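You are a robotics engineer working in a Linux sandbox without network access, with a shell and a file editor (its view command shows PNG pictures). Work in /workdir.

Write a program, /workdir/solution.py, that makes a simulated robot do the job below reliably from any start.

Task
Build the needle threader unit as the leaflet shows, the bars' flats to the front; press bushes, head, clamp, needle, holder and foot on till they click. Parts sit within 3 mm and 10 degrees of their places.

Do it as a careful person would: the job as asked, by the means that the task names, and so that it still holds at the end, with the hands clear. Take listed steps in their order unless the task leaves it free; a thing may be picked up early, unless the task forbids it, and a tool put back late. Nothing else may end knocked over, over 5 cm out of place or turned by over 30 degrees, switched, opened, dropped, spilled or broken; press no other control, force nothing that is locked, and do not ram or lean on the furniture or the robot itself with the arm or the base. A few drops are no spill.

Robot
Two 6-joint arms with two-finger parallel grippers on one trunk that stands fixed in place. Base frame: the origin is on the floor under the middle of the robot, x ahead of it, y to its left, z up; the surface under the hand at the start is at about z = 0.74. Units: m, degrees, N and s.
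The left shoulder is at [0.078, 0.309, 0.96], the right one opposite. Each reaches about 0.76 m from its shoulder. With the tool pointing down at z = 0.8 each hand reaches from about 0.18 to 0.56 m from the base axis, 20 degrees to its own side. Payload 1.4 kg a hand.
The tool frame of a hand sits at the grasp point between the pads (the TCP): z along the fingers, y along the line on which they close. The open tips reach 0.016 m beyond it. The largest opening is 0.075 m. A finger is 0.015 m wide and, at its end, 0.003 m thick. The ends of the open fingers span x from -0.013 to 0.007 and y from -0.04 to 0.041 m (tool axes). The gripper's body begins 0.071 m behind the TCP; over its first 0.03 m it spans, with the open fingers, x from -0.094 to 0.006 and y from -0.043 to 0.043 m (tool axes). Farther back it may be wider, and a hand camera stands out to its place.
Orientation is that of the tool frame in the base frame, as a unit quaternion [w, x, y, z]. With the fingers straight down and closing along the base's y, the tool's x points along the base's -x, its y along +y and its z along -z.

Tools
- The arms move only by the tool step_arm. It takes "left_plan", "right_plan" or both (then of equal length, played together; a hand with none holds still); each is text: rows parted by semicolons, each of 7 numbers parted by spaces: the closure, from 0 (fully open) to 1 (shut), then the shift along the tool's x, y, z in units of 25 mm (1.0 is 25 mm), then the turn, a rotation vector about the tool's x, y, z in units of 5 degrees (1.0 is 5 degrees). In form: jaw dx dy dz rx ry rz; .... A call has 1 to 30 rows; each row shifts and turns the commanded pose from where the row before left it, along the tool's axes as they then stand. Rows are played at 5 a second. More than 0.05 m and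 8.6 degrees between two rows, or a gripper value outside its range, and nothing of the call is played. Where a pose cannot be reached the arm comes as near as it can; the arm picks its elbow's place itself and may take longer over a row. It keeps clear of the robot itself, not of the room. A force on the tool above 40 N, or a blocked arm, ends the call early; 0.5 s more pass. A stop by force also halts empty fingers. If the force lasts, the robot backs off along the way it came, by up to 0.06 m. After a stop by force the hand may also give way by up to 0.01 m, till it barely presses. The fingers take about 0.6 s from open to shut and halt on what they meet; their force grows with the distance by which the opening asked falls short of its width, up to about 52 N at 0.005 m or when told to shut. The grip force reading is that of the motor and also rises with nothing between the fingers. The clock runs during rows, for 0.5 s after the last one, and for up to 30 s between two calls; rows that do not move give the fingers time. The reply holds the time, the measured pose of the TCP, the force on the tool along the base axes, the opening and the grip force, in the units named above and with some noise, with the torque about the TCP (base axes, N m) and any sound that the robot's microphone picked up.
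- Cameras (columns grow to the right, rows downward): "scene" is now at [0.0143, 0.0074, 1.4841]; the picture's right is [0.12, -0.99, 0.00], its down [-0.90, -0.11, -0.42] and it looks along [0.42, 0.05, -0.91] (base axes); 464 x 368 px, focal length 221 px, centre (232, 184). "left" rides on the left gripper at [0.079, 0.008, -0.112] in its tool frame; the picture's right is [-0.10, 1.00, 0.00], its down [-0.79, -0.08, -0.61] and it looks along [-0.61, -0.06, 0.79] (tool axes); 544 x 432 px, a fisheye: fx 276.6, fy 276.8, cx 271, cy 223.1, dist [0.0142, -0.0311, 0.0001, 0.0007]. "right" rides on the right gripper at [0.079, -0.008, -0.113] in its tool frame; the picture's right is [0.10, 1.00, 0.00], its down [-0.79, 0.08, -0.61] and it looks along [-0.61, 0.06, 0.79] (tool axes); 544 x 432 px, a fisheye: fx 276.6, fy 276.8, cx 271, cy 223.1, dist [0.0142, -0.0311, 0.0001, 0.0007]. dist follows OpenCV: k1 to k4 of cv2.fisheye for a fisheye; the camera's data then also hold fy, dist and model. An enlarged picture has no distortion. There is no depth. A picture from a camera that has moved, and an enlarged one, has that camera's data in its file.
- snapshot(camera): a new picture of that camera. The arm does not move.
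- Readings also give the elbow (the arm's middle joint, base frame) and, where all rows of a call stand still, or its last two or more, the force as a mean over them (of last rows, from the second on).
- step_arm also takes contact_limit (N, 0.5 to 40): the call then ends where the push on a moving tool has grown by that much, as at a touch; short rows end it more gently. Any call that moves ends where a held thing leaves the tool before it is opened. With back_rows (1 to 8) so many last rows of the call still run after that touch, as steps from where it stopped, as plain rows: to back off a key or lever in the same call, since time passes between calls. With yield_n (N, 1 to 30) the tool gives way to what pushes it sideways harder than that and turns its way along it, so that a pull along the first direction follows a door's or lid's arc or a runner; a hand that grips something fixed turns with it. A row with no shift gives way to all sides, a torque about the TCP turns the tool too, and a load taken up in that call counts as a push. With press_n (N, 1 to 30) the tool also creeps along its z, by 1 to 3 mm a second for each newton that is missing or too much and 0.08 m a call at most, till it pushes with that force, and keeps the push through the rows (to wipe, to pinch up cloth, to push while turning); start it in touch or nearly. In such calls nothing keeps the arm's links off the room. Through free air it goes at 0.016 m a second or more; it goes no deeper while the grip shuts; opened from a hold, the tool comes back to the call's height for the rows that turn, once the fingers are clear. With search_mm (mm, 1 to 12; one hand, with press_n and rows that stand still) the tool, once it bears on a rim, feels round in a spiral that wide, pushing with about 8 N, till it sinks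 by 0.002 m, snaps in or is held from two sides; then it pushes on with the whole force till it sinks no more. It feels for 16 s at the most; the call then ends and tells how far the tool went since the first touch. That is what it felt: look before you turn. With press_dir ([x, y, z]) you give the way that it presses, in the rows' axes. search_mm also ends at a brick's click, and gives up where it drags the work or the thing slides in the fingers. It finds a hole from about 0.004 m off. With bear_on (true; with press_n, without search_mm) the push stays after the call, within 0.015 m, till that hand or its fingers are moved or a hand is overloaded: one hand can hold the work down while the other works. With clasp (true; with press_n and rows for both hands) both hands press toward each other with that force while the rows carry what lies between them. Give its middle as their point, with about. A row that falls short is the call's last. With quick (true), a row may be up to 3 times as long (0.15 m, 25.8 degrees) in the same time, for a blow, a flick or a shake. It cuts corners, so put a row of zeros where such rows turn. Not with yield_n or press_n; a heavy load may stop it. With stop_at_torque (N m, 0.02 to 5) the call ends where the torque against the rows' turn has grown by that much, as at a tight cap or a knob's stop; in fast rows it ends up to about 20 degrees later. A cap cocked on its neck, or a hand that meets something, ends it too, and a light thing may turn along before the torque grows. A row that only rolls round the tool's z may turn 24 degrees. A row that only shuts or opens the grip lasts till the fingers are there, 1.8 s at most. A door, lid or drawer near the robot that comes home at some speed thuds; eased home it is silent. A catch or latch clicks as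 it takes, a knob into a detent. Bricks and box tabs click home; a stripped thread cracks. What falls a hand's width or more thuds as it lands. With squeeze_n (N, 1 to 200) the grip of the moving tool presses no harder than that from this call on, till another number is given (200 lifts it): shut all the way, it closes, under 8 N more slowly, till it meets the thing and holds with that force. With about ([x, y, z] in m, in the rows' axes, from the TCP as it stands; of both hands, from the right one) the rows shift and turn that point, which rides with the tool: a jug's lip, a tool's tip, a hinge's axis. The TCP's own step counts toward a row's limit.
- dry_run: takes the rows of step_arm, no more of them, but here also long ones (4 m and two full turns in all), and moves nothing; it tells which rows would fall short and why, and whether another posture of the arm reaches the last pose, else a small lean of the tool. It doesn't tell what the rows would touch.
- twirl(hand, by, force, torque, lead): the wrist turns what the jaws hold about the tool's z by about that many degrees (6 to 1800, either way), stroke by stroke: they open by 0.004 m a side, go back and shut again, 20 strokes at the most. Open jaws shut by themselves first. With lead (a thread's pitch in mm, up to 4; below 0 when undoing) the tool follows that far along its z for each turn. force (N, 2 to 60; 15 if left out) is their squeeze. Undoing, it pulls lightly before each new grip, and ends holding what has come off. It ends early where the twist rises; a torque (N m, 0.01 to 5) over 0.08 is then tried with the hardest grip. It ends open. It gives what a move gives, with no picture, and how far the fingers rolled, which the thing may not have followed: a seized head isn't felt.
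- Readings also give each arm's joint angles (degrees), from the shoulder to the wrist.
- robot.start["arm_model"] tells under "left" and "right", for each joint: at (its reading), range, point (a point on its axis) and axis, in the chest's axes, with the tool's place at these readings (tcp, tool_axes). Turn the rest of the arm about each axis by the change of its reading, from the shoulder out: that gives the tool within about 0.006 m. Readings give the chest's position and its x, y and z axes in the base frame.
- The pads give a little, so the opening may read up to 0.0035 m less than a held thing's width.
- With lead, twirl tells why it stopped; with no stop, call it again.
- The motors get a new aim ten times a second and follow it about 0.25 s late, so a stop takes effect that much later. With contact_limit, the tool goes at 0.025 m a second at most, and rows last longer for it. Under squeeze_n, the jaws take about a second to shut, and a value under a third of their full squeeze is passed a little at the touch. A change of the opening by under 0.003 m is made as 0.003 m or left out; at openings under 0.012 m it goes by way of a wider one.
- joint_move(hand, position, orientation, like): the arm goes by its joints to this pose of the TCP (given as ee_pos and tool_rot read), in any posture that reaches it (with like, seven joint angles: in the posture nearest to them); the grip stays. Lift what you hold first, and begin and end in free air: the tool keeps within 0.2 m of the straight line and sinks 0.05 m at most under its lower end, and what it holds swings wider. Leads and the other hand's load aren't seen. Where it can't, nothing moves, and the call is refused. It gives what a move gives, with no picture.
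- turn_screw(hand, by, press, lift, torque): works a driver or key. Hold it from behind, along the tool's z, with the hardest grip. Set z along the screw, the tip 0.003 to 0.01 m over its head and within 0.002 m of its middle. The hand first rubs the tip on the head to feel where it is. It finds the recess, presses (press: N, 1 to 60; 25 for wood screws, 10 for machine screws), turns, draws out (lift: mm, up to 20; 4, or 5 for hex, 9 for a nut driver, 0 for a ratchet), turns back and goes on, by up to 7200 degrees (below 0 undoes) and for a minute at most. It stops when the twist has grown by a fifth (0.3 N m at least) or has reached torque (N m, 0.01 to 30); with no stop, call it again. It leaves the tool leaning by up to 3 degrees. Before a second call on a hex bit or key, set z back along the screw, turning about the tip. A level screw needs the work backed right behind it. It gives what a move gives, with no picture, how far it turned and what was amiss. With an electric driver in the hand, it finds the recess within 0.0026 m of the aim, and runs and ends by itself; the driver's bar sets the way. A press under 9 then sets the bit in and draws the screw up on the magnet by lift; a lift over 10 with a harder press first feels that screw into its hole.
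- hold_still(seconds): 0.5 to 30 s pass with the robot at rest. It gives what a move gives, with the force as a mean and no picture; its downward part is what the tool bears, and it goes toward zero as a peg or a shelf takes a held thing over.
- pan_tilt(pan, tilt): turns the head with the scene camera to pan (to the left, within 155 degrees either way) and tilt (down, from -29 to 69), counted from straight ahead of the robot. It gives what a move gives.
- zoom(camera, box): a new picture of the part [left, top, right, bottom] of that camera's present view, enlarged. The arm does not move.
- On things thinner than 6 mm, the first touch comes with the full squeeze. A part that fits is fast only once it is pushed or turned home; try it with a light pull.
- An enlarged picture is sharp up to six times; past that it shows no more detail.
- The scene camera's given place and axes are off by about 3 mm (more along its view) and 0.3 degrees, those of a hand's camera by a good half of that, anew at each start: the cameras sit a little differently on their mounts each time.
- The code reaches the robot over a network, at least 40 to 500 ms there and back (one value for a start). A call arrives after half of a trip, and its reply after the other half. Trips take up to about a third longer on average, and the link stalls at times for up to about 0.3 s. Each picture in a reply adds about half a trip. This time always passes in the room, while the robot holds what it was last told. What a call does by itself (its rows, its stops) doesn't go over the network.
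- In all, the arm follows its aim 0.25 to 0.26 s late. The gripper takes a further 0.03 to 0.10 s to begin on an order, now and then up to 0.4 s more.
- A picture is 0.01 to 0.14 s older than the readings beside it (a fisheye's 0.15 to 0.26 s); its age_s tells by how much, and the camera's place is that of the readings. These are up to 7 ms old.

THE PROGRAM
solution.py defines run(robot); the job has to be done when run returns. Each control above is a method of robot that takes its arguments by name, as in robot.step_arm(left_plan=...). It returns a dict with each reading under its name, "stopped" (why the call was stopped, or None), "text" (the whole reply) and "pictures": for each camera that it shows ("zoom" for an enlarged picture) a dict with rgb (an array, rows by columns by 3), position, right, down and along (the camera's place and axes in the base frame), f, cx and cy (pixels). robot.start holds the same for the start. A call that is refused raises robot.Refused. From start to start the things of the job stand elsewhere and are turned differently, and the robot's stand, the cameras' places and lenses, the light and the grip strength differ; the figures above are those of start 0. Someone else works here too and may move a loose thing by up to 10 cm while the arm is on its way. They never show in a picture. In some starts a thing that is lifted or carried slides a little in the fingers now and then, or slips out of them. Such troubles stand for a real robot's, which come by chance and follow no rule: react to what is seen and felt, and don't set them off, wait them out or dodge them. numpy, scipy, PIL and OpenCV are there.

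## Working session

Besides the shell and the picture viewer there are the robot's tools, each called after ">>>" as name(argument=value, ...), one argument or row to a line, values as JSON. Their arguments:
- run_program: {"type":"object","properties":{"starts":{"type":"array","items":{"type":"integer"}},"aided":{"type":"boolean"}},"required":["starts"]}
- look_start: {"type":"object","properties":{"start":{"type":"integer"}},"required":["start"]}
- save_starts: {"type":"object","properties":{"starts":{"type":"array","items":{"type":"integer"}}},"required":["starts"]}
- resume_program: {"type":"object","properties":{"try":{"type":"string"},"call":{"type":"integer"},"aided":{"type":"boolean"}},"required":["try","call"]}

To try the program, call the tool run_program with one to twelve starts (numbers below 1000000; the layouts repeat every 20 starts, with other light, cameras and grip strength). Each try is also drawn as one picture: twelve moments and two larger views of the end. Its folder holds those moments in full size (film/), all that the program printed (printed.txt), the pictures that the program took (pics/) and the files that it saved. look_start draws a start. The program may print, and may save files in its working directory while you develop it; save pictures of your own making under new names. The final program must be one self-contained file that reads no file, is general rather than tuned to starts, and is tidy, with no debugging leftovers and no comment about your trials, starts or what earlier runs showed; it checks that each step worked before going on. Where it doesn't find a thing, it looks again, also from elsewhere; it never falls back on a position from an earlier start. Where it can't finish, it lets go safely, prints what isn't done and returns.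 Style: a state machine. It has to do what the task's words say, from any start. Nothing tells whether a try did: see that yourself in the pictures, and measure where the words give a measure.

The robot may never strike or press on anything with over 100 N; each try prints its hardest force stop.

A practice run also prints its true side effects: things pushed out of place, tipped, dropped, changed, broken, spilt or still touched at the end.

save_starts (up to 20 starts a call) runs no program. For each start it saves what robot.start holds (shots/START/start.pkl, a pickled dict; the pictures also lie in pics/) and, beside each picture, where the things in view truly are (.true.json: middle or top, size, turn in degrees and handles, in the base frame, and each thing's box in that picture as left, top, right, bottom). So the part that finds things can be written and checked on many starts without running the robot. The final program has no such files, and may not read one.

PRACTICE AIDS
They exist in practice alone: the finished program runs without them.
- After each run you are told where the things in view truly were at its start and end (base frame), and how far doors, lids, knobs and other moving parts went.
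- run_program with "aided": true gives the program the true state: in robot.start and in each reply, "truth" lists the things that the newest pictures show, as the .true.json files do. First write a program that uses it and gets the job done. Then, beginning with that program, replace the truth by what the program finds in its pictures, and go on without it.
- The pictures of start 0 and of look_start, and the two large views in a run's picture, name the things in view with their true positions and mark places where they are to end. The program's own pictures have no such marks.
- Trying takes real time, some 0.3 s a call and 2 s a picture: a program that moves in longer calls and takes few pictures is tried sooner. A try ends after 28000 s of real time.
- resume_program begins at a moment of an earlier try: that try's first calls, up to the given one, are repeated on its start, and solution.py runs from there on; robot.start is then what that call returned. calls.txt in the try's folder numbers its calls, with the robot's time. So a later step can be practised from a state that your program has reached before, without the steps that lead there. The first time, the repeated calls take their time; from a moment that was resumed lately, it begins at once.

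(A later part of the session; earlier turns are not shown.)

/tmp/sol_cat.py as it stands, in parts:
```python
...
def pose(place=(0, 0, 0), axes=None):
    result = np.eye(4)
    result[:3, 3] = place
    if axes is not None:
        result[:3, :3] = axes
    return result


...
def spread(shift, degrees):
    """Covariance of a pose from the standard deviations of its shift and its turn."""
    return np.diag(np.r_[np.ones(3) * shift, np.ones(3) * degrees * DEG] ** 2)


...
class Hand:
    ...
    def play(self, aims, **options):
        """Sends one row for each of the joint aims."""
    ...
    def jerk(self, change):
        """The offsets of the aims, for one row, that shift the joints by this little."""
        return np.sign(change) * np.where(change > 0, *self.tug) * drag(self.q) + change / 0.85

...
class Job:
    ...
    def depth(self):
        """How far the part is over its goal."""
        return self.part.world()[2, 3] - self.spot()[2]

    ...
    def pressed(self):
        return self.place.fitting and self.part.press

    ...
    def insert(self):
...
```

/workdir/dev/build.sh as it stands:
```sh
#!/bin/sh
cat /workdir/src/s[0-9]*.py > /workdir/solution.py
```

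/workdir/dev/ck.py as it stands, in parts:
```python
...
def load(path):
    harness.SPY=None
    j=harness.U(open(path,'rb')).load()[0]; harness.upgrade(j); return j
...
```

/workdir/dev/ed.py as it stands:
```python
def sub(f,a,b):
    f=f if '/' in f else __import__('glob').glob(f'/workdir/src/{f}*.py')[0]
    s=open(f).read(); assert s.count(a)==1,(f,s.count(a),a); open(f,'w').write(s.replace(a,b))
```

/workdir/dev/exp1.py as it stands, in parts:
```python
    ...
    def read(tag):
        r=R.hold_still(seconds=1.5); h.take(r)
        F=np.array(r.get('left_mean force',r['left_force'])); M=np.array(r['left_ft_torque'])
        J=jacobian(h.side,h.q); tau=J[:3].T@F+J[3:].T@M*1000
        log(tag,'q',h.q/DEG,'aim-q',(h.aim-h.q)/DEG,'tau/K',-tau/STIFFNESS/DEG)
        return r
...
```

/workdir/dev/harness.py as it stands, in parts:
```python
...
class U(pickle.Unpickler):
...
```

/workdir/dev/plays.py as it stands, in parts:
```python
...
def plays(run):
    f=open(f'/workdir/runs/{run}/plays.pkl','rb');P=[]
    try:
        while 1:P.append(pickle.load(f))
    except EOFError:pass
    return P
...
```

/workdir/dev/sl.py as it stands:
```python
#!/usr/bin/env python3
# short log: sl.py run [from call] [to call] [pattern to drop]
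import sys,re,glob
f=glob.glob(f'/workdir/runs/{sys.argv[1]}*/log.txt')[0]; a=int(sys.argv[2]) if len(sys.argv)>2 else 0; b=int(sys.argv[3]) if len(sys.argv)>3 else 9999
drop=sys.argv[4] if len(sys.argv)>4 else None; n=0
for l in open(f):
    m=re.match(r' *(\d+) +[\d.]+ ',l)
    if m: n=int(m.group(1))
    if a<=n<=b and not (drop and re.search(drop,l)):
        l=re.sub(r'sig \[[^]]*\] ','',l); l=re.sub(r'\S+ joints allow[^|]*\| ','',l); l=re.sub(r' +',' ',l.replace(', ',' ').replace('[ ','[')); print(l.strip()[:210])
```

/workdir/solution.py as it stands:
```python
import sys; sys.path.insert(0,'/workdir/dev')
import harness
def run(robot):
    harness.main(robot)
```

```bash
cd /workdir; python3 dev/sl.py 036_start308 690 734 'alt |slide|fit [WZ]|real|true' | cut -c1-120 | head -48
```

```text
690 1151.0 ALIGN clamp gap 25.2 off [0.34 -0.46 19.91] tilt [0.23 -0.2 ] yaw -0.3 hold [0.53 0.24 0.47 0.09 0.2 0.55]
692 1155.1 nudge [0. 0. 0. -0.33 0.41 0. ] [0.08 0.01 0.01 -0.38 0.71 0.06]
692 1155.1 settle [2. -0.3 1. -0. -0.3 -0.1] 1 -> [-0. 0.1 0. 0.2 0.4 0.2]
694 1156.8 nudge [0. 0. 0. 0. -0.45 0.46] [0.1 -0.03 0.63 -0.09 -0.3 0.66]
695 1157.9 nudge [0. 0. -0.59 0. 0. -0.66] [-0.1 0. -0.01 -0.01 -0.02 -0.51]
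696 1159.1 nudge [0. -0. -0.53 0. -0.21 0. ] [-0.05 -0.02 0.04 -0.06 -0.2 -0.03]
697 1160.3 nudge [0. 0. -0.52 0. -0.15 0. ] [0.01 0. 0. 0.01 -0.09 0. ]
698 1161.5 nudge [0. 0. -0.52 0. 0. 0.11] [0.06 -0.01 -0.19 0.02 -0.02 0.21]
699 1162.7 nudge [0. 0. -0.45 0. 0. -0.73] [0.09 -0.01 0.01 0.01 0.13 -0.6 ]
700 1163.8 nudge [0. 0. -0.44 0. 0.15 0. ] [-0.04 0. -0.02 -0.02 -0.06 -0.02]
701 1165.0 nudge [0. 0. -0.45 0. 0. -0.35] [-0.02 0.01 -0.22 -0.01 0.05 -0.29]
702 1166.2 nudge [0. -0. -0.2 0. 0. 0.29] [-0.01 -0. 0.31 0. -0. 0.29]
703 1167.4 nudge [0. 0. -0.47 0. 0. 0.12] [0.09 -0.02 0.16 -0.03 -0.02 0.22]
704 1168.5 nudge [0. 0. -0.58 0. 0.27 0. ] [-0.03 0.04 -0.07 0.02 0.42 -0.01]
705 1169.7 nudge [0. -0. -0.54 0. -0.19 0. ] [-0.04 -0.02 -0.35 -0.03 -0.22 0. ]
706 1170.9 nudge [0. 0. -0.15 0. 0. 0.34] [0.14 -0. 0.47 -0.05 0.02 0.63]
707 1172.1 nudge [0. 0. -0.59 0. 0.22 -0.7 ] [-0.12 0.02 -1.04 -0.01 0.51 -0.5 ]
707 1172.1 settle [-0.6 1.9 0.2 0.1 0.6 0.4] 14 -> [-2.4 0.4 -2.4 -0.2 1.1 0.5]
709 1173.7 nudge [0. -0. 0.27 0. -0.7 -0.74] [-0.05 -0.03 0.97 -0.06 -0.47 -0.77]
710 1174.9 nudge [0. 0. -0.53 0. -0.39 0. ] [0.06 0.03 -0.04 -0.04 -0.22 0.01]
711 1176.1 nudge [0. -0. -0.46 0. 0. 0.1 ] [-0.03 -0.01 -0.32 -0. -0.03 -0.02]
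712 1177.3 nudge [0. -0.17 0. 0. 0. 0.68] [0.02 -0.29 0.44 -0.08 0. 0.72]
713 1178.5 nudge [0. 0.16 -0.48 0. 0. -0.59] [-0.07 -0.03 0.29 -0. 0.02 -0.72]
714 1179.7 nudge [0. 0. -0.58 0. 0. 1.03] [-0.15 -0. 0.09 0. -0.03 0.68]
715 1180.8 nudge [0. -0. -0.7 0. -0.44 0. ] [0.11 0.01 -0.61 0.01 -0.39 0.05]
716 1182.0 nudge [0. -0. 0. -0.32 0. -0.94] [0.09 0.01 0.21 -0.19 -0.01 -0.79]
717 1183.2 nudge [0. 0. -0.26 0. 0.33 0.3 ] [0.1 0.01 0.01 -0. 0.3 0.28]
718 1184.4 nudge [0. 0. 0. -0.31 0.33 0. ] [-0.04 0.04 -0.02 -0.12 0.44 0.12]
719 1185.6 nudge [0. -0.1 0. 0. 0. 0.8] [0. -0.03 0.01 0.01 -0.01 0.78]
719 1185.6 settle [-2.4 0.6 -2.2 -0.2 0.9 0.7] 11 -> [0.4 0.2 1. -0.5 0.5 0.7]
721 1187.2 nudge [0. 0. -0.2 0. 0. -0.33] [-0.15 0.03 0.13 0.03 0.03 -0.46]
722 1188.4 nudge [0. -0. -0.33 0. -0.45 0. ] [-0.03 -0. 0.02 0.02 -0.49 0.01]
723 1189.6 nudge [0. -0. -0.34 0. 0. 0.28] [-0.09 -0.02 0.24 -0.06 -0.01 0.2 ]
724 1190.8 nudge [0. 0. -0.65 0. -0.51 -1.19] [0.25 0.02 -0.08 -0.09 -0.62 -1.19]
725 1192.2 nudge [0. 0. -0.51 0. 0.71 0. ] [0.13 -0.02 0.21 -0.4 0.61 -0. ]
726 1193.3 nudge [0. 0. -0.39 0. 0.51 0. ] [-0.03 -0.01 -0.03 0.01 0.62 0. ]
727 1194.9 nudge [0. -0.1 -0.29 0. 0. 0.53] [-0.02 -1.71 0.48 -0.01 -0.01 1.25]
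728 1196.1 nudge [0. 1.42 -0.68 0. 0. -0.53] [-0.15 1.51 -0.07 -0.09 -0. -0.79]
729 1197.3 nudge [0. 0. -0.55 0. -0.48 0. ] [-0.12 -0.07 0.09 -0.13 -0.38 0.04]
730 1198.4 nudge [0. -0. -0.5 0. -0.43 0. ] [0.18 -0.02 -0. -0.08 -0.43 0.11]
731 1199.6 nudge [0. 0. -0.51 0. 0.3 -0.63] [-0.03 0.02 -0.01 -0.02 0.2 -0.61]
732 1200.8 nudge [0. 0. -0.51 0. 0. -0.32] [-0.22 0. 0.01 0.01 0. -0.53]
733 1202.0 nudge [0. -0. -0.53 0. -0.61 0. ] [0.23 -0.02 -0.35 -0.03 -0.82 0.03]
734 1203.2 nudge [0. -0. -0.21 0. 0.72 0. ] [-0.08 0.02 -0.08 0.02 0.37 -0. ]
734 1203.2 settle [0.7 0.4 1.1 -0.7 0.7 0.6] 14 -> [1. -0. 1.5 -0.4 0.6 -1.2]
734 1203.2 ENGAGE clamp gap 25.2 off [-0.1 0.37 11.47] tilt [-0.62 -0.39] yaw 1.2
```

```bash
cd /workdir; python3 - <<'E'
import pickle,numpy as np
np.set_printoptions(precision=2,suppress=True,linewidth=160)
f=open('runs/036_start308/plays.pkl','rb')
while True:
    try: d=pickle.load(f)
    except EOFError: break
    if 694<=d['n']<=704: print(d['n'],np.degrees(d['q0']),'|',np.degrees(d['aims'][0]-d['q0']),'|',np.degrees(d['q']-d['q0']))
E
grep -c "out of reach" runs/036_start308/raw.txt; grep -A1 "^70[0-2] " runs/036_start308/raw.txt | cut -c1-260
```

```text
694 [ 38.82  35.74  72.98  38.97 115.83  32.26] | [ 0.    0.    0.    0.   -2.18  2.3 ] | [ 0.1  -0.03  0.63 -0.09 -0.3   0.66]
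695 [ 38.92  35.72  73.61  38.88 115.53  32.93] | [ 0.    0.   -4.05  0.    0.   -2.19] | [-0.1   0.   -0.01 -0.01 -0.02 -0.51]
696 [ 38.82  35.72  73.6   38.87 115.51  32.42] | [ 0.    0.   -4.03  0.   -1.98  0.  ] | [-0.05 -0.02  0.04 -0.06 -0.2  -0.03]
697 [ 38.77  35.7   73.64  38.81 115.3   32.39] | [ 0.    0.   -4.01  0.   -1.92  0.  ] | [ 0.01  0.    0.    0.01 -0.09  0.  ]
698 [ 38.78  35.7   73.64  38.82 115.22  32.4 ] | [ 0.    0.   -4.01  0.    0.    1.77] | [ 0.06 -0.01 -0.19  0.02 -0.02  0.21]
699 [ 38.84  35.68  73.45  38.84 115.2   32.61] | [ 0.    0.   -3.92  0.    0.   -2.37] | [ 0.09 -0.01  0.01  0.01  0.13 -0.6 ]
700 [ 38.93  35.68  73.46  38.85 115.33  32.01] | [ 0.    0.   -3.92  0.    1.72  0.  ] | [-0.04  0.   -0.02 -0.02 -0.06 -0.02]
701 [ 38.88  35.68  73.44  38.83 115.27  31.99] | [ 0.    0.   -3.93  0.    0.   -2.  ] | [-0.02  0.01 -0.22 -0.01  0.05 -0.29]
702 [ 38.87  35.69  73.22  38.82 115.32  31.7 ] | [ 0.    0.   -3.64  0.    0.    1.92] | [-0.01 -0.    0.31  0.   -0.    0.29]
703 [ 38.85  35.69  73.53  38.82 115.31  32.  ] | [ 0.    0.   -3.95  0.    0.    1.71] | [ 0.09 -0.02  0.16 -0.03 -0.02  0.22]
704 [ 38.95  35.66  73.7   38.79 115.3   32.21] | [ 0.    0.   -4.09  0.    2.26  0.  ] | [-0.03  0.04 -0.07  0.02  0.42 -0.01]
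0
700 step_arm 0.18276 -0.37035 -0.02770 -0.72343 0.31726; 1.00000 0.99189 -0.20924 0.29914 0.06532 0.69490 -0.30782; 1.00000 0.00000 0.00000 0.00000 0.00000 0.00000 0.00000'}
   right joints allow a turn about the tool's z of: [80.0, -150.0]
701 step_arm 0.28673 -0.37983 -0.35749 -0.52410 -0.09423; 1.00000 0.90264 -0.29000 0.33176 0.32239 0.54040 0.03249; 1.00000 0.00000 0.00000 0.00000 0.00000 0.00000 0.00000'}
   right joints allow a turn about the tool's z of: [80.0, -150.0]
702 step_arm 0.37722 -0.37019 -0.32181 -0.52357 0.68891; 1.00000 0.86862 -0.44161 0.32802 0.33655 0.52211 -0.61907; 1.00000 0.00000 0.00000 0.00000 0.00000 0.00000 0.00000'}
   right joints allow a turn about the tool's z of: [80.0, -150.0]
```

```bash
cd /workdir; cat dev/ck.py | head -20; cat > /tmp/l.py <<'E'
import sys,glob; sys.path.insert(0,'/workdir/dev')
import harness; from ld import *
harness.SPY=None
np.set_printoptions(precision=2,suppress=True,linewidth=160)
for r in sorted(glob.glob('/workdir/runs/036*')):
    c=sorted(glob.glob(r+'/ck/*align_clamp*'))
    if not c: continue
    j,_,n=harness.U(open(c[-1],'rb')).load(); h=j.hand
    print(r[-3:],h.name[0],'lag',(h.lag/LAG)[:,1:3].ravel(),'tug',(h.tug/TUG).ravel())
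E
python3 /tmp/l.py
```

```text
import sys; sys.path.insert(0,'/workdir/dev')
import ld, harness
from ld import *
def load(path):
    harness.SPY=None
    j=harness.U(open(path,'rb')).load()[0]; harness.upgrade(j); return j
def worst(sp,h,T,op,held=None):
    pieces=[('f',f.shape,T@pose((0,s*op/2,0))) for f,s in zip(h.fingers,(1,-1))]+[('palm',h.tool.shape,T)]+([('held',held.shape,T@held.local)] if held else [])
    return min((round(float(bd.shape.gap(s,bk@pl,40))-(5 if n=='palm' else 0),1),n,bd.name) for n,s,pl in pieces for bd,bk in zip(sp.bodies,sp.frames))
301 l lag [0.8  1.32 1.2  0.84] tug [1.   1.15 1.18 1.47 1.48 1.21 1.   1.28 1.43 1.47 1.62 1.38]
302 l lag [0.83 0.95 1.06 0.74] tug [1.   1.49 1.16 1.21 1.25 1.69 1.89 1.18 1.01 1.35 1.25 1.64]
304 l lag [0.93 1.2  1.09 0.81] tug [1.19 1.42 0.74 1.22 1.32 1.69 0.98 1.36 0.85 1.09 1.28 1.81]
308 r lag [1.02 0.53 1.17 1.58] tug [1.73 1.56 1.31 1.72 1.15 1.53 1.59 1.12 1.97 1.21 1.1  1.29]
309 r lag [1.04 1.13 1.19 1.21] tug [1.95 1.39 1.23 1.17 1.19 1.67 1.49 1.54 1.37 1.13 1.25 1.83]
310 l lag [1.09 1.1  1.04 1.12] tug [1.16 1.29 0.58 1.09 1.57 1.42 1.56 1.32 1.68 0.85 1.51 1.64]
311 l lag [0.95 0.96 1.19 0.88] tug [1.02 1.17 0.91 1.32 1.18 1.44 1.63 1.34 1.6  1.25 1.17 1.94]
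312 r lag [1.11 0.83 1.22 1.26] tug [2.   1.43 1.25 1.48 1.55 1.59 1.1  1.42 1.37 1.22 1.45 1.33]
314 l lag [0.99 0.8  1.02 0.99] tug [1.76 1.26 0.85 1.1  1.48 1.19 1.73 1.24 1.31 1.33 1.08 1.49]
316 r lag [0.91 1.16 0.96 1.08] tug [1.06 0.96 1.31 1.02 1.1  1.39 1.01 1.25 1.39 1.38 1.03 1.58]
317 r lag [0.91 1.01 1.15 1.22] tug [1.66 1.1  0.98 1.14 1.05 1.47 1.13 1.17 1.68 1.45 1.01 1.35]
```

```bash
cd /workdir; cat > /tmp/e.py <<'E'
import sys; sys.path.insert(0,'/workdir/dev')
from ed import sub
sub('s8','TRIES = 12      # plans','TRIES = 30      # plans')
sub('s8','self.tries, self.vacant = self.tries + 3, []','self.tries, self.vacant = self.tries + 5, []')
sub('s8','< 1 + self.tries / 4 else','< min(1 + self.tries / 4, 3) else')
sub('s8','''        return self.press if self.pressed() and self.depth() < self.place.gate - 1.2 else self.back_off
''','''        if self.pressed() and self.depth() < self.place.gate - 1.2:
            return self.press
        self.feel_rim()
        return self.back_off
''')
sub('s8','''    def viewpoints(self, hand):''','''    def feel_rim(self):
        """A part that bears on the gate's rim tells what the camera judges worst: how far away it is."""
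        sight = self.part.local[:3, 3] - self.hand.camera.local[:3, 3]
        too_high = np.clip(self.depth() - self.place.gate, 0, 3)
        self.part.local = pose(sight * too_high / -(self.hand.tool.local[2, :3] @ sight)) @ self.part.local
        if too_high > 0:
            self.hold = self.part.local, spread(0.25, 0.6)

    def viewpoints(self, hand):''')
sub('s8','self.depth() < min(3, part.gate - 2) else','self.depth() < 0.55 * part.gate else')
sub('s5','''        base = self.q
        self.play([base + self.jerk(change), base + change, base + change])
''','''        base, balance = self.q, np.subtract(*(self.lag - LAG)) / 2
        self.play([base + balance + self.jerk(change)] + [base + balance + change] * 2)
''')
sub('s5','0.5 * TUG, 2 * TUG)','0.5 * TUG, 2.6 * TUG)')
E
python3 /tmp/e.py; grep -n "results.append" src/s6*.py; cat dev/scantest.py
```

```text
180:            results.append((share * count / (count + 15) * min(filled / 0.4, 1), part.local))
import sys; sys.path.insert(0,'/workdir/dev')
from scans import *
TR={}
for f in glob.glob('/workdir/runs/03[16]_*/pics/*.true.json')+glob.glob('/workdir/shots/*/pics/000_*.true.json'):
    no=int(re.search(r'(?:start|shots/)(\d+)',f).group(1))%20
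    if '/000_' not in f: continue
    for t in json.load(open(f))['things']:
        if t['name']=='bronze bush':
            c=np.array(t['centre'])*1000; L=TR.setdefault(no,[])
            if all(np.linalg.norm(c-o[0])>5 for o in L): L.append((c,t.get('tilt',0)))
for run in sorted(sum((glob.glob('/workdir/runs/'+p+'*') for p in sys.argv[1:]),[])):
    try: ck,files=list(episodes(run))[0]
    except Exception as e: continue
    no=int(run.split('start')[1]); j=load(ck); b=j.bench; b.robot=Fake(files); part=j.part
    sh=[t for t in json.load(open(f'/workdir/shots/{no%20}/pics/000_scene.true.json'))['things'] if t['name']=='threader shaft'][0]
    off=b.board.local[:3,3]-np.r_[np.array(sh['centre'][:2])*1000-[70,135],753]
    views=b.overview([]); M=b.match; Q=[]
    def m(*a):
        q=M(*a); Q.append((round(q,2),carry(part.local,(0,0,8.5))-off,int(tilt(part.local)))); return q
    b.match=m; t0=time.time(); found=b.scan(part,views,[])
    Q.sort(key=lambda q:-q[0]-0.08*(q[2]<10)); Q=[q for k,q in enumerate(Q) if all(np.linalg.norm(q[1]-p[1])>22 for p in Q[:k])]
    out=[]
    for q,p,t in Q[:4]:
        c,tt=min(TR[no%20],key=lambda o:np.linalg.norm(o[0]-p)); d=np.linalg.norm(c-p)
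        if d<20: out.append(f'{q} OK' if d<6.5 and abs(t-(tt or 0))<25 else f'{q} BAD{(p-c).round()}{t}/{tt}')
        elif q>0.12: out.append(f'({q} {p[0]:.0f},{p[1]:.0f}/{t})')
    print(no,len(TR[no%20]),'%.0fs'%(time.time()-t0),*out,flush=True)
```

```bash
cd /workdir; sh dev/build.sh; python3 -c "import ast;ast.parse(open('solution.py').read())"; python3 -m pyflakes solution.py 2>&1 | head; head -c 300 solution.py
```

```text
python3.13: No module named pyflakes
import re
from itertools import islice, product

import numpy as np
import cv2
from scipy.linalg import block_diag
from scipy.spatial import ConvexHull
from scipy.spatial.transform import Rotation

DEG = np.pi / 180
UP = np.array([0.0, 0.0, 1.0])


# -------------------------------------------------
```

>>> run_program(
  starts=[405,402,419,406,415,413,408,418,400,401,403,407],
)

```text
start 405: the program ran to its end; ended at 1219 s after 650 calls; force stops 0; side effects: none; picture: runs/037_start405/film.png
truly, at the start (base frame, m): threader shaft middle [0.47, 0.14, 0.812], turned -90.0 degrees; needle bar middle [0.471, -0.13, 0.818], turned -90.0 degrees; presser bar middle [0.471, -0.195, 0.835], turned -90.0 degrees; oil ring middle [0.4, -0.13, 0.764], turned -90.0 degrees; presser spring middle [0.4, -0.195, 0.778], turned -90.0 degrees; presser collar middle [0.4, -0.26, 0.765], turned -90.0 degrees; return spring middle [0.47, 0.205, 0.772], turned -90.0 degrees; threader lever middle [0.4, 0.155, 0.766], turned -90.0 degrees; stop collar middle [0.4, 0.23, 0.765], turned -90.0 degrees; bronze bush middle [0.231, 0.145, 0.761], turned -23.0 degrees; bronze bush middle [0.523, 0.094, 0.761], turned 126.0 degrees; threader head middle [0.345, 0.136, 0.767], turned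 -90.0 degrees; needle clamp middle [0.34, -0.136, 0.77], turned -90.0 degrees; foot holder middle [0.338, -0.195, 0.771], turned -90.0 degrees; zigzag foot middle [0.335, -0.26, 0.765], turned -90.0 degrees; head frame middle [0.4, 0.005, 0.818], turned -90.0 degrees
truly, at the end (base frame, m): threader shaft middle [0.392, 0.021, 0.838], turned -90.0 degrees; needle bar middle [0.399, -0.007, 0.844], turned -90.0 degrees; presser bar middle [0.418, -0.007, 0.861], turned -90.0 degrees; oil ring middle [0.398, -0.007, 0.861], turned -119.0 degrees; presser spring middle [0.418, -0.007, 0.874], turned -104.0 degrees; presser collar middle [0.417, -0.007, 0.895], turned -60.0 degrees; return spring middle [0.392, 0.022, 0.86], turned -167.0 degrees; threader lever middle [0.392, 0.036, 0.876], turned -92.0 degrees; stop collar middle [0.392, 0.022, 0.883], turned -135.0 degrees; bronze bush middle [0.417, -0.007, 0.849], turned 24.0 degrees; bronze bush middle [0.398, -0.007, 0.849], turned 131.0 degrees; threader head middle [0.396, 0.018, 0.893], turned -89.0 degrees; needle clamp middle [0.398, -0.014, 0.91], turned -90.0 degrees; machine needle middle [0.398, -0.007, 0.931], turned -90.0 degrees; foot holder middle [0.415, -0.007, 0.944], turned -89.0 degrees; zigzag foot middle [0.404, -0.008, 0.953], turned -89.0 degrees
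All parts are fitted.

start 402: the program ran to its end; ended at 1483 s after 703 calls; force stops 0; side effects: none; picture: runs/037_start402/film.png
truly, at the start (base frame, m): threader shaft middle [0.52, 0.19, 0.812], turned -90.0 degrees; needle bar middle [0.521, -0.08, 0.818], turned -90.0 degrees; presser bar middle [0.521, -0.145, 0.835], turned -90.0 degrees; oil ring middle [0.45, -0.08, 0.764], turned -90.0 degrees; presser spring middle [0.45, -0.145, 0.778], turned -90.0 degrees; presser collar middle [0.45, -0.21, 0.765], turned -90.0 degrees; return spring middle [0.52, 0.255, 0.772], turned -90.0 degrees; threader lever middle [0.45, 0.205, 0.766], turned -90.0 degrees; stop collar middle [0.45, 0.28, 0.765], turned -90.0 degrees; bronze bush middle [0.574, 0.284, 0.761], turned 59.0 degrees; bronze bush middle [0.379, 0.267, 0.761], turned -52.0 degrees; threader head middle [0.395, 0.186, 0.767], turned -90.0 degrees; needle clamp middle [0.39, -0.086, 0.77], turned -90.0 degrees; foot holder middle [0.388, -0.145, 0.771], turned -90.0 degrees; zigzag foot middle [0.385, -0.21, 0.765], turned -90.0 degrees; head frame middle [0.45, 0.055, 0.818], turned -90.0 degrees
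truly, at the end (base frame, m): threader shaft middle [0.442, 0.071, 0.838], turned -89.0 degrees; needle bar middle [0.449, 0.043, 0.844], turned -90.0 degrees; presser bar middle [0.467, 0.043, 0.861], turned -90.0 degrees; oil ring middle [0.448, 0.043, 0.861], turned -102.0 degrees; presser spring middle [0.467, 0.043, 0.874], turned -45.0 degrees; presser collar middle [0.467, 0.043, 0.895], turned -74.0 degrees; return spring middle [0.442, 0.072, 0.86], turned 180.0 degrees; threader lever middle [0.442, 0.086, 0.876], turned -91.0 degrees; stop collar middle [0.442, 0.072, 0.883], turned -147.0 degrees; bronze bush middle [0.467, 0.043, 0.849], turned 26.0 degrees; bronze bush middle [0.448, 0.043, 0.849], turned -65.0 degrees; threader head middle [0.447, 0.068, 0.893], turned -84.0 degrees; needle clamp middle [0.448, 0.037, 0.91], turned -89.0 degrees; machine needle middle [0.448, 0.043, 0.931], turned -90.0 degrees; foot holder middle [0.464, 0.043, 0.944], turned -90.0 degrees; zigzag foot middle [0.453, 0.043, 0.952], turned -90.0 degrees
All parts are fitted.

start 419: the program ran to its end; ended at 1301 s after 703 calls; force stops 0; side effects: none; picture: runs/037_start419/film.png
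truly, at the start (base frame, m): threader shaft middle [0.57, 0.29, 0.812], turned -90.0 degrees; needle bar middle [0.571, 0.02, 0.818], turned -90.0 degrees; presser bar middle [0.571, -0.045, 0.835], turned -90.0 degrees; oil ring middle [0.5, 0.02, 0.764], turned -90.0 degrees; presser spring middle [0.5, -0.045, 0.778], turned -90.0 degrees; presser collar middle [0.5, -0.11, 0.765], turned -90.0 degrees; threader lever middle [0.5, 0.305, 0.766], turned -90.0 degrees; stop collar middle [0.5, 0.38, 0.765], turned -90.0 degrees; bronze bush middle [0.617, 0.342, 0.761], turned -171.0 degrees; bronze bush middle [0.347, 0.312, 0.761], turned -14.0 degrees; threader head middle [0.445, 0.286, 0.767], turned -90.0 degrees; needle clamp middle [0.44, 0.014, 0.77], turned -90.0 degrees; foot holder middle [0.438, -0.045, 0.771], turned -90.0 degrees; zigzag foot middle [0.435, -0.11, 0.765], turned -90.0 degrees; head frame middle [0.5, 0.155, 0.818], turned -90.0 degrees; threader parts board middle [0.475, 0.155, 0.758], turned -90.0 degrees
truly, at the end (base frame, m): threader shaft middle [0.492, 0.171, 0.838], turned -92.0 degrees; needle bar middle [0.499, 0.143, 0.844], turned -90.0 degrees; oil ring middle [0.499, 0.143, 0.861], turned -61.0 degrees; presser collar middle [0.5, -0.11, 0.765], turned -90.0 degrees; threader lever middle [0.492, 0.186, 0.875], turned -90.0 degrees; stop collar middle [0.5, 0.38, 0.765], turned -90.0 degrees; bronze bush middle [0.498, 0.143, 0.849], turned -165.0 degrees; threader head middle [0.445, 0.286, 0.767], turned -90.0 degrees; needle clamp middle [0.44, 0.014, 0.77], turned -90.0 degrees; foot holder middle [0.438, -0.045, 0.771], turned -90.0 degrees; zigzag foot middle [0.435, -0.11, 0.765], turned -90.0 degrees
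carry was cut short: stopped in row 9 (left hand): the held thing left the tool; the commanded pose is now the measured one
Not done: presser collar, stop collar, head, clamp, needle, holder, foot

start 406: the program ran to its end; ended at 1685 s after 865 calls; force stops 0; side effects: none; picture: runs/037_start406/film.png
truly, at the start (base frame, m): threader shaft middle [0.47, 0.24, 0.812], turned -90.0 degrees; needle bar middle [0.471, -0.03, 0.818], turned -90.0 degrees; presser bar middle [0.471, -0.095, 0.835], turned -90.0 degrees; oil ring middle [0.4, -0.03, 0.764], turned -90.0 degrees; presser spring middle [0.4, -0.095, 0.778], turned -90.0 degrees; presser collar middle [0.4, -0.16, 0.765], turned -90.0 degrees; return spring middle [0.47, 0.305, 0.772], turned -90.0 degrees; threader lever middle [0.4, 0.255, 0.766], turned -90.0 degrees; stop collar middle [0.4, 0.33, 0.765], turned -90.0 degrees; bronze bush middle [0.37, -0.024, 0.761], turned -160.0 degrees; bronze bush middle [0.534, 0.333, 0.747], turned 63.0 degrees; threader head middle [0.344, 0.236, 0.767], turned -90.0 degrees; needle clamp middle [0.34, -0.036, 0.77], turned -90.0 degrees; foot holder middle [0.338, -0.095, 0.771], turned -90.0 degrees; zigzag foot middle [0.335, -0.16, 0.765], turned -90.0 degrees; head frame middle [0.4, 0.105, 0.818], turned -90.0 degrees
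truly, at the end (base frame, m): threader shaft middle [0.393, 0.121, 0.838], turned -91.0 degrees; needle bar middle [0.399, 0.093, 0.844], turned -89.0 degrees; presser bar middle [0.417, 0.093, 0.861], turned -89.0 degrees; oil ring middle [0.398, 0.093, 0.861], turned -45.0 degrees; presser spring middle [0.417, 0.093, 0.874], turned -32.0 degrees; presser collar middle [0.417, 0.093, 0.895], turned -62.0 degrees; return spring middle [0.392, 0.121, 0.86], turned 179.0 degrees; threader lever middle [0.392, 0.136, 0.875], turned -91.0 degrees; stop collar middle [0.392, 0.121, 0.883], turned -131.0 degrees; bronze bush middle [0.417, 0.093, 0.849], turned -146.0 degrees; bronze bush middle [0.398, 0.093, 0.849], turned 17.0 degrees; threader head middle [0.397, 0.118, 0.894], turned -85.0 degrees; needle clamp middle [0.398, 0.086, 0.91], turned -89.0 degrees; machine needle middle [0.398, 0.093, 0.931], turned -90.0 degrees; foot holder middle [0.415, 0.093, 0.944], turned -90.0 degrees; zigzag foot middle [0.403, 0.093, 0.953], turned -91.0 degrees
All parts are fitted.

start 415: the program ran to its end; ended at 1556 s after 746 calls; force stops 0; side effects: none; picture: runs/037_start415/film.png
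truly, at the start (base frame, m): threader shaft middle [0.42, 0.14, 0.812], turned -90.0 degrees; needle bar middle [0.421, -0.13, 0.818], turned -90.0 degrees; presser bar middle [0.421, -0.195, 0.835], turned -90.0 degrees; oil ring middle [0.35, -0.13, 0.764], turned -90.0 degrees; presser spring middle [0.35, -0.195, 0.778], turned -90.0 degrees; presser collar middle [0.35, -0.26, 0.765], turned -90.0 degrees; return spring middle [0.42, 0.205, 0.772], turned -90.0 degrees; threader lever middle [0.35, 0.155, 0.766], turned -90.0 degrees; stop collar middle [0.35, 0.23, 0.765], turned -90.0 degrees; bronze bush middle [0.486, -0.071, 0.748], turned 15.0 degrees; bronze bush middle [0.367, -0.095, 0.761], turned 57.0 degrees; threader head middle [0.294, 0.136, 0.767], turned -90.0 degrees; needle clamp middle [0.29, -0.136, 0.77], turned -90.0 degrees; foot holder middle [0.288, -0.195, 0.771], turned -90.0 degrees; zigzag foot middle [0.285, -0.26, 0.765], turned -90.0 degrees; head frame middle [0.35, 0.005, 0.818], turned -90.0 degrees
truly, at the end (base frame, m): threader shaft middle [0.341, 0.021, 0.838], turned -92.0 degrees; needle bar middle [0.347, -0.007, 0.844], turned -91.0 degrees; presser bar middle [0.365, -0.007, 0.861], turned -93.0 degrees; oil ring middle [0.35, -0.13, 0.764], turned -90.0 degrees; presser spring middle [0.35, -0.195, 0.778], turned -101.0 degrees; presser collar middle [0.35, -0.26, 0.765], turned -90.0 degrees; return spring middle [0.42, 0.205, 0.772], turned -90.0 degrees; threader lever middle [0.35, 0.155, 0.766], turned -91.0 degrees; stop collar middle [0.35, 0.23, 0.765], turned -90.0 degrees; bronze bush middle [0.365, -0.007, 0.849], turned 56.0 degrees; bronze bush middle [0.346, -0.007, 0.849], turned 72.0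 degrees; threader head middle [0.294, 0.136, 0.767], turned -90.0 degrees; needle clamp middle [0.29, -0.136, 0.77], turned -90.0 degrees; foot holder middle [0.288, -0.195, 0.771], turned -90.0 degrees; zigzag foot middle [0.285, -0.26, 0.765], turned -90.0 degrees
carry was cut short: the pictures do not show the bench where it should be
carry was cut short: the pictures do not show the bench where it should be
carry was cut short: the pictures do not show the bench where it should be
carry was cut short: the pictures do not show the bench where it should be
carry was cut short: the pictures do not show the bench where it should be
carry was cut short: stopped in row 12 (left hand): the held thing left the tool; the commanded pose is now the measured one
grasp was cut short: the presser spring is not between the fingers
grasp was cut short: the presser spring is not between the fingers
Not done: presser spring, return spring, oil ring, lever, presser collar, stop collar, head, clamp, needle, holder, foot

start 413: the program ran to its end; ended at 1252 s after 467 calls; force stops 0; side effects: none; picture: runs/037_start413/film.png
truly, at the start (base frame, m): threader shaft middle [0.42, 0.24, 0.812], turned -90.0 degrees; needle bar middle [0.421, -0.03, 0.818], turned -90.0 degrees; presser bar middle [0.421, -0.095, 0.835], turned -90.0 degrees; oil ring middle [0.35, -0.03, 0.764], turned -90.0 degrees; presser spring middle [0.35, -0.095, 0.778], turned -90.0 degrees; presser collar middle [0.35, -0.16, 0.765], turned -90.0 degrees; return spring middle [0.42, 0.305, 0.772], turned -90.0 degrees; threader lever middle [0.35, 0.255, 0.766], turned -90.0 degrees; stop collar middle [0.35, 0.33, 0.765], turned -90.0 degrees; bronze bush middle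 [0.507, 0.235, 0.748], turned -145.0 degrees; bronze bush middle [0.409, 0.003, 0.761], turned -22.0 degrees; threader head middle [0.294, 0.236, 0.767], turned -90.0 degrees; needle clamp middle [0.29, -0.036, 0.77], turned -90.0 degrees; foot holder middle [0.288, -0.095, 0.771], turned -90.0 degrees; zigzag foot middle [0.285, -0.16, 0.765], turned -90.0 degrees; head frame middle [0.35, 0.105, 0.818], turned -90.0 degrees
truly, at the end (base frame, m): threader shaft middle [0.343, 0.121, 0.838], turned -91.0 degrees; needle bar middle [0.349, 0.093, 0.844], turned -90.0 degrees; presser bar middle [0.368, 0.093, 0.861], turned -88.0 degrees; oil ring middle [0.348, 0.093, 0.861], turned -45.0 degrees; presser spring middle [0.367, 0.093, 0.874], turned -45.0 degrees; presser collar middle [0.35, -0.16, 0.765], turned -90.0 degrees; return spring middle [0.342, 0.121, 0.86], turned 180.0 degrees; threader lever middle [0.35, 0.255, 0.766], turned -90.0 degrees; stop collar middle [0.35, 0.33, 0.765], turned -90.0 degrees; bronze bush middle [0.348, 0.093, 0.849], turned -124.0 degrees; bronze bush middle [0.367, 0.093, 0.849], turned -97.0 degrees; threader head middle [0.295, 0.236, 0.767], turned -90.0 degrees; needle clamp middle [0.29, -0.036, 0.77], turned -90.0 degrees; foot holder middle [0.288, -0.095, 0.771], turned -90.0 degrees; zigzag foot middle [0.285, -0.16, 0.765], turned -90.0 degrees; head frame middle [0.35, 0.105, 0.818], turned -90.0 degrees
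approach was cut short: there is no free way
approach was cut short: there is no free way
approach was cut short: there is no free way
approach was cut short: there is no free way
approach was cut short: there is no free way
approach was cut short: there is no free way
approach was cut short: there is no free way
approach was cut short: there is no free way
approach was cut short: there is no free way
approach was cut short: there is no free way
approach was cut short: there is no free way
approach was cut short: there is no free way
approach was cut short: there is no free way
approach was cut short: there is no free way
approach was cut short: there is no free way
approach was cut short: there is no free way
approach was cut short: there is no free way
approach was cut short: there is no free way
approach was cut short: there is no free way
approach was cut short: there is no free way
approach was cut short: there is no free way
approach was cut short: there is no free way
approach was cut short: there is no free way
approach was cut short: there is no free way
approach was cut short: there is no free way
approach was cut short: there is no free way
Not done: lever, presser collar, stop collar, head, clamp, needle, holder, foot

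start 408: the program ran to its end; ended at 1347 s after 783 calls; force stops 0; side effects: none; picture: runs/037_start408/film.png
truly, at the start (base frame, m): threader shaft middle [0.57, 0.14, 0.812], turned -90.0 degrees; presser bar middle [0.571, -0.195, 0.835], turned -90.0 degrees; oil ring middle [0.5, -0.13, 0.764], turned -90.0 degrees; presser spring middle [0.5, -0.195, 0.778], turned -90.0 degrees; presser collar middle [0.5, -0.26, 0.765], turned -90.0 degrees; return spring middle [0.57, 0.205, 0.772], turned -90.0 degrees; threader lever middle [0.5, 0.155, 0.766], turned -90.0 degrees; stop collar middle [0.5, 0.23, 0.765], turned -90.0 degrees; bronze bush middle [0.394, 0.079, 0.761], turned -95.0 degrees; threader head middle [0.444, 0.136, 0.767], turned -90.0 degrees; needle clamp middle [0.44, -0.136, 0.77], turned -90.0 degrees; foot holder middle [0.438, -0.195, 0.771], turned -90.0 degrees; zigzag foot middle [0.435, -0.26, 0.765], turned -90.0 degrees; head frame middle [0.5, 0.005, 0.818], turned -90.0 degrees; threader parts board middle [0.475, 0.005, 0.758], turned -90.0 degrees
truly, at the end (base frame, m): threader shaft middle [0.493, 0.021, 0.838], turned -93.0 degrees; needle bar middle [0.499, -0.007, 0.844], turned -91.0 degrees; presser bar middle [0.518, -0.007, 0.861], turned -90.0 degrees; oil ring middle [0.498, -0.007, 0.861], turned -105.0 degrees; presser spring middle [0.518, -0.007, 0.874], turned -104.0 degrees; presser collar middle [0.517, -0.007, 0.895], turned -95.0 degrees; return spring middle [0.492, 0.022, 0.86], turned -166.0 degrees; threader lever middle [0.492, 0.036, 0.876], turned -92.0 degrees; stop collar middle [0.492, 0.022, 0.883], turned -161.0 degrees; bronze bush middle [0.498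, -0.007, 0.849], turned 70.0 degrees; bronze bush middle [0.517, -0.007, 0.849], turned -110.0 degrees; threader head middle [0.497, 0.018, 0.893], turned -89.0 degrees; needle clamp middle [0.498, -0.013, 0.91], turned -90.0 degrees; machine needle middle [0.498, -0.007, 0.931], turned -91.0 degrees; foot holder middle [0.515, -0.007, 0.944], turned -91.0 degrees; zigzag foot middle [0.504, -0.007, 0.953], turned -89.0 degrees
All parts are fitted.

start 418: the program ran to its end; ended at 1412 s after 768 calls; force stops 0; side effects: none; picture: runs/037_start418/film.png
truly, at the start (base frame, m): threader shaft middle [0.57, 0.24, 0.812], turned -90.0 degrees; needle bar middle [0.571, -0.03, 0.818], turned -90.0 degrees; presser bar middle [0.571, -0.095, 0.835], turned -90.0 degrees; oil ring middle [0.5, -0.03, 0.764], turned -90.0 degrees; presser spring middle [0.5, -0.095, 0.778], turned -90.0 degrees; presser collar middle [0.5, -0.16, 0.765], turned -90.0 degrees; return spring middle [0.57, 0.305, 0.772], turned -90.0 degrees; threader lever middle [0.5, 0.255, 0.766], turned -90.0 degrees; stop collar middle [0.5, 0.33, 0.765], turned -90.0 degrees; bronze bush middle [0.58, 0.019, 0.761], turned -111.0 degrees; bronze bush middle [0.328, 0.066, 0.761], turned -56.0 degrees; threader head middle [0.445, 0.236, 0.767], turned -90.0 degrees; needle clamp middle [0.44, -0.036, 0.77], turned -90.0 degrees; foot holder middle [0.438, -0.095, 0.771], turned -90.0 degrees; zigzag foot middle [0.435, -0.16, 0.765], turned -90.0 degrees; head frame middle [0.5, 0.105, 0.818], turned -90.0 degrees
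truly, at the end (base frame, m): threader shaft middle [0.492, 0.121, 0.838], turned -90.0 degrees; needle bar middle [0.499, 0.093, 0.844], turned -90.0 degrees; presser bar middle [0.517, 0.093, 0.861], turned -90.0 degrees; oil ring middle [0.498, 0.093, 0.861], turned -61.0 degrees; presser spring middle [0.517, 0.093, 0.874], turned -47.0 degrees; presser collar middle [0.517, 0.093, 0.895], turned -62.0 degrees; return spring middle [0.492, 0.121, 0.86], turned -179.0 degrees; threader lever middle [0.492, 0.136, 0.876], turned -91.0 degrees; stop collar middle [0.492, 0.122, 0.883], turned -144.0 degrees; bronze bush middle [0.498, 0.093, 0.849], turned -94.0 degrees; bronze bush middle [0.517, 0.093, 0.849], turned -54.0 degrees; threader head middle [0.497, 0.118, 0.893], turned -89.0 degrees; needle clamp middle [0.498, 0.086, 0.91], turned -90.0 degrees; machine needle middle [0.498, 0.093, 0.931], turned -89.0 degrees; foot holder middle [0.515, 0.093, 0.944], turned -90.0 degrees; zigzag foot middle [0.504, 0.093, 0.953], turned -90.0 degrees
All parts are fitted.

start 400: the program ran to its end; ended at 1320 s after 725 calls; force stops 0; side effects: none; picture: runs/037_start400/film.png
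truly, at the start (base frame, m): threader shaft middle [0.42, 0.14, 0.812], turned -90.0 degrees; needle bar middle [0.421, -0.13, 0.818], turned -90.0 degrees; presser bar middle [0.421, -0.195, 0.835], turned -90.0 degrees; oil ring middle [0.35, -0.13, 0.764], turned -90.0 degrees; presser spring middle [0.35, -0.195, 0.778], turned -90.0 degrees; presser collar middle [0.35, -0.26, 0.765], turned -90.0 degrees; return spring middle [0.42, 0.205, 0.772], turned -90.0 degrees; threader lever middle [0.35, 0.155, 0.766], turned -90.0 degrees; stop collar middle [0.35, 0.23, 0.765], turned -90.0 degrees; bronze bush middle [0.452, -0.088, 0.761], turned 123.0 degrees; bronze bush middle [0.453, 0.095, 0.761], turned -6.0 degrees; threader head middle [0.294, 0.136, 0.767], turned -90.0 degrees; needle clamp middle [0.29, -0.136, 0.77], turned -90.0 degrees; foot holder middle [0.288, -0.195, 0.771], turned -90.0 degrees; zigzag foot middle [0.285, -0.26, 0.765], turned -90.0 degrees; head frame middle [0.35, 0.005, 0.818], turned -90.0 degrees
truly, at the end (base frame, m): threader shaft middle [0.342, 0.021, 0.838], turned -91.0 degrees; needle bar middle [0.349, -0.007, 0.844], turned -89.0 degrees; presser bar middle [0.367, -0.007, 0.861], turned -95.0 degrees; oil ring middle [0.348, -0.007, 0.861], turned -120.0 degrees; presser spring middle [0.367, -0.007, 0.874], turned -90.0 degrees; presser collar middle [0.367, -0.007, 0.895], turned -17.0 degrees; return spring middle [0.342, 0.021, 0.86], turned -166.0 degrees; threader lever middle [0.342, 0.036, 0.876], turned -93.0 degrees; stop collar middle [0.341, 0.022, 0.883], turned -121.0 degrees; bronze bush middle [0.348, -0.007, 0.849], turned 103.0 degrees; bronze bush middle [0.367, -0.007, 0.849], turned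 -7.0 degrees; threader head middle [0.346, 0.018, 0.893], turned -90.0 degrees; needle clamp middle [0.348, -0.013, 0.91], turned -90.0 degrees; machine needle middle [0.348, -0.007, 0.931], turned -90.0 degrees; foot holder middle [0.365, -0.007, 0.944], turned -91.0 degrees; zigzag foot middle [0.353, -0.006, 0.953], turned -90.0 degrees
All parts are fitted.

start 401: the program ran to its end; ended at 1158 s after 651 calls; force stops 0; side effects: none; picture: runs/037_start401/film.png
truly, at the start (base frame, m): threader shaft middle [0.47, 0.24, 0.812], turned -90.0 degrees; needle bar middle [0.471, -0.03, 0.818], turned -90.0 degrees; presser bar middle [0.471, -0.095, 0.835], turned -90.0 degrees; oil ring middle [0.4, -0.03, 0.764], turned -90.0 degrees; presser spring middle [0.4, -0.095, 0.778], turned -90.0 degrees; presser collar middle [0.4, -0.16, 0.765], turned -90.0 degrees; return spring middle [0.47, 0.305, 0.772], turned -90.0 degrees; threader lever middle [0.4, 0.255, 0.766], turned -90.0 degrees; stop collar middle [0.4, 0.33, 0.765], turned -90.0 degrees; bronze bush middle [0.474, 0.376, 0.761], turned 26.0 degrees; bronze bush middle [0.496, 0.277, 0.761], turned 84.0 degrees; threader head middle [0.345, 0.236, 0.767], turned -90.0 degrees; needle clamp middle [0.34, -0.036, 0.77], turned -90.0 degrees; foot holder middle [0.338, -0.095, 0.771], turned -90.0 degrees; zigzag foot middle [0.335, -0.16, 0.765], turned -90.0 degrees; head frame middle [0.4, 0.105, 0.818], turned -90.0 degrees
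truly, at the end (base frame, m): threader shaft middle [0.392, 0.121, 0.838], turned -90.0 degrees; needle bar middle [0.399, 0.093, 0.844], turned -85.0 degrees; presser bar middle [0.417, 0.093, 0.861], turned -90.0 degrees; oil ring middle [0.398, 0.093, 0.861], turned -45.0 degrees; presser spring middle [0.417, 0.093, 0.874], turned -45.0 degrees; return spring middle [0.392, 0.121, 0.86], turned 179.0 degrees; threader lever middle [0.392, 0.136, 0.876], turned -92.0 degrees; stop collar middle [0.391, 0.121, 0.883], turned -177.0 degrees; bronze bush middle [0.398, 0.093, 0.849], turned 1.0 degrees; bronze bush middle [0.417, 0.093, 0.849], turned 25.0 degrees; threader head middle [0.396, 0.118, 0.893], turned -89.0 degrees; needle clamp middle [0.398, 0.087, 0.91], turned -90.0 degrees; machine needle middle [0.398, 0.093, 0.931], turned -90.0 degrees; foot holder middle [0.415, 0.093, 0.944], turned -90.0 degrees; zigzag foot middle [0.403, 0.093, 0.953], turned -89.0 degrees
All parts are fitted.

start 403: the program ran to its end; ended at 1307 s after 845 calls; force stops 1, the hardest at 40 N; side effects: none; picture: runs/037_start403/film.png
truly, at the start (base frame, m): threader shaft middle [0.42, 0.09, 0.812], turned -90.0 degrees; needle bar middle [0.421, -0.18, 0.818], turned -90.0 degrees; presser bar middle [0.421, -0.245, 0.835], turned -90.0 degrees; oil ring middle [0.35, -0.18, 0.764], turned -90.0 degrees; presser spring middle [0.35, -0.245, 0.778], turned -90.0 degrees; presser collar middle [0.35, -0.31, 0.765], turned -90.0 degrees; return spring middle [0.42, 0.155, 0.772], turned -90.0 degrees; threader lever middle [0.35, 0.105, 0.766], turned -90.0 degrees; stop collar middle [0.35, 0.18, 0.765], turned -90.0 degrees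; bronze bush middle [0.418, 0.056, 0.761], turned -30.0 degrees; bronze bush middle [0.458, 0.168, 0.761], turned -81.0 degrees; threader head middle [0.295, 0.086, 0.767], turned -90.0 degrees; needle clamp middle [0.29, -0.186, 0.77], turned -90.0 degrees; foot holder middle [0.288, -0.245, 0.771], turned -90.0 degrees; zigzag foot middle [0.285, -0.31, 0.765], turned -90.0 degrees; head frame middle [0.35, -0.045, 0.818], turned -90.0 degrees
truly, at the end (base frame, m): threader shaft middle [0.425, 0.085, 0.812], turned -90.0 degrees; needle bar middle [0.424, -0.185, 0.818], turned -90.0 degrees; presser bar middle [0.424, -0.25, 0.835], turned -90.0 degrees; oil ring middle [0.354, -0.184, 0.764], turned -90.0 degrees; presser spring middle [0.354, -0.249, 0.778], turned -90.0 degrees; presser collar middle [0.354, -0.314, 0.765], turned -90.0 degrees; return spring middle [0.425, 0.15, 0.772], turned -90.0 degrees; threader lever middle [0.354, 0.1, 0.766], turned -90.0 degrees; stop collar middle [0.355, 0.176, 0.765], turned -90.0 degrees; bronze bush middle [0.38, -0.07, 0.849], turned 100.0 degrees; bronze bush middle [0.361, -0.069, 0.849], turned -23.0 degrees; threader head middle [0.299, 0.082, 0.767], turned -93.0 degrees; needle clamp middle [0.294, -0.191, 0.77], turned -90.0 degrees; machine needle middle [0.234, -0.184, 0.772], turned -90.0 degrees; foot holder middle [0.292, -0.249, 0.771], turned -90.0 degrees; zigzag foot middle [0.288, -0.314, 0.765], turned -90.0 degrees
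carry was cut short: stopped in row 7 (left hand): the held thing left the tool; the commanded pose is now the measured one
carry was cut short: stopped in row 17 (left hand): the arm was blocked (forearm on something outside); the commanded pose is now the measured one
carry was cut short: stopped in row 4 (left hand): the arm was blocked (forearm on something outside); the commanded pose is now the measured one
align was cut short: stopped in row 4 (left hand): the force on the tool passed its limit at 40 N (the readings are from after the stop); the commanded pose is now the measured one
carry was cut short: the pictures do not show the bench where it should be
carry was cut short: the pictures do not show the bench where it should be
carry was cut short: the pictures do not show the bench where it should be
carry was cut short: the pictures do not show the bench where it should be
carry was cut short: the pictures do not show the bench where it should be
carry was cut short: the pictures do not show the bench where it should be
carry was cut short: the pictures do not show the bench where it should be
carry was cut short: the pictures do not show the bench where it should be
carry was cut short: the pictures do not show the bench where it should be
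carry was cut short: the pictures do not show the bench where it should be
carry was cut short: the pictures do not show the bench where it should be
carry was cut short: the pictures do not show the bench where it should be
carry was cut short: the pictures do not show the bench where it should be
carry was cut short: the pictures do not show the bench where it should be
carry was cut short: the pictures do not show the bench where it should be
carry was cut short: the pictures do not show the bench where it should be
carry was cut short: the pictures do not show the bench where it should be
carry was cut short: the pictures do not show the bench where it should be
carry was cut short: the pictures do not show the bench where it should be
carry was cut short: the pictures do not show the bench where it should be
carry was cut short: the pictures do not show the bench where it should be
approach was cut short: the pictures do not show the bench where it should be
Not done: presser bar, needle bar, shaft, presser spring, return spring, oil ring, lever, presser collar, stop collar, head, clamp, needle, holder, foot

start 407: the program ran to its end; ended at 1592 s after 826 calls; force stops 0; side effects: none; picture: runs/037_start407/film.png
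truly, at the start (base frame, m): threader shaft middle [0.52, 0.14, 0.812], turned -90.0 degrees; needle bar middle [0.521, -0.13, 0.818], turned -90.0 degrees; presser bar middle [0.521, -0.195, 0.835], turned -90.0 degrees; oil ring middle [0.45, -0.13, 0.764], turned -90.0 degrees; presser spring middle [0.45, -0.195, 0.778], turned -90.0 degrees; presser collar middle [0.45, -0.26, 0.765], turned -90.0 degrees; return spring middle [0.52, 0.205, 0.772], turned -90.0 degrees; threader lever middle [0.45, 0.155, 0.766], turned -90.0 degrees; stop collar middle [0.45, 0.23, 0.765], turned -90.0 degrees; bronze bush middle [0.306, 0.222, 0.761], turned -97.0 degrees; bronze bush middle [0.289, 0.058, 0.761], turned 149.0 degrees; threader head middle [0.395, 0.136, 0.767], turned -90.0 degrees; needle clamp middle [0.39, -0.136, 0.77], turned -90.0 degrees; foot holder middle [0.388, -0.195, 0.771], turned -90.0 degrees; zigzag foot middle [0.385, -0.26, 0.765], turned -90.0 degrees; head frame middle [0.45, 0.005, 0.818], turned -90.0 degrees
truly, at the end (base frame, m): threader shaft middle [0.443, 0.021, 0.838], turned -90.0 degrees; needle bar middle [0.449, -0.007, 0.844], turned -90.0 degrees; presser bar middle [0.467, -0.007, 0.861], turned -91.0 degrees; oil ring middle [0.448, -0.007, 0.861], turned -104.0 degrees; presser spring middle [0.467, -0.007, 0.874], turned -104.0 degrees; presser collar middle [0.467, -0.007, 0.895], turned -45.0 degrees; return spring middle [0.442, 0.021, 0.86], turned -170.0 degrees; threader lever middle [0.442, 0.036, 0.876], turned -92.0 degrees; stop collar middle [0.442, 0.022, 0.883], turned -147.0 degrees; bronze bush middle [0.448, -0.007, 0.849], turned -66.0 degrees; bronze bush middle [0.467, -0.007, 0.849],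 turned 116.0 degrees; threader head middle [0.447, 0.018, 0.893], turned -89.0 degrees; needle clamp middle [0.448, -0.013, 0.91], turned -90.0 degrees; machine needle middle [0.448, -0.007, 0.931], turned -90.0 degrees; foot holder middle [0.464, -0.007, 0.944], turned -90.0 degrees; zigzag foot middle [0.452, -0.007, 0.952], turned -93.0 degrees
All parts are fitted.
```

```bash
cd /workdir; cp solution.py dev/v037.py; ls runs/037_start403 runs/037_start403/film; ls runs/037_start403/pics | wc -l; for r in 419 415 403; do echo == $r; grep -n -i "left the\|blocked\|passed its" runs/037_start$r/calls.txt | cut -c1-200 | head -5; done; sed -n 1,4p runs/037_start403/calls.txt | cut -c1-200
```

```text
runs/037_start403:
calls.txt
film
film.png
pics
printed.txt
solution.py

runs/037_start403/film:
00_0s.png
01_38s.png
02_84s.png
03_120s.png
04_216s.png
05_302s.png
06_463s.png
07_642s.png
08_792s.png
09_928s.png
10_1146s.png
11_1307s.png
448
== 419
== 415
== 403
1 1.9 s joint_move
2 3.6 s joint_move
3 4.7 s pan_tilt
4 4.8 s snapshot
```

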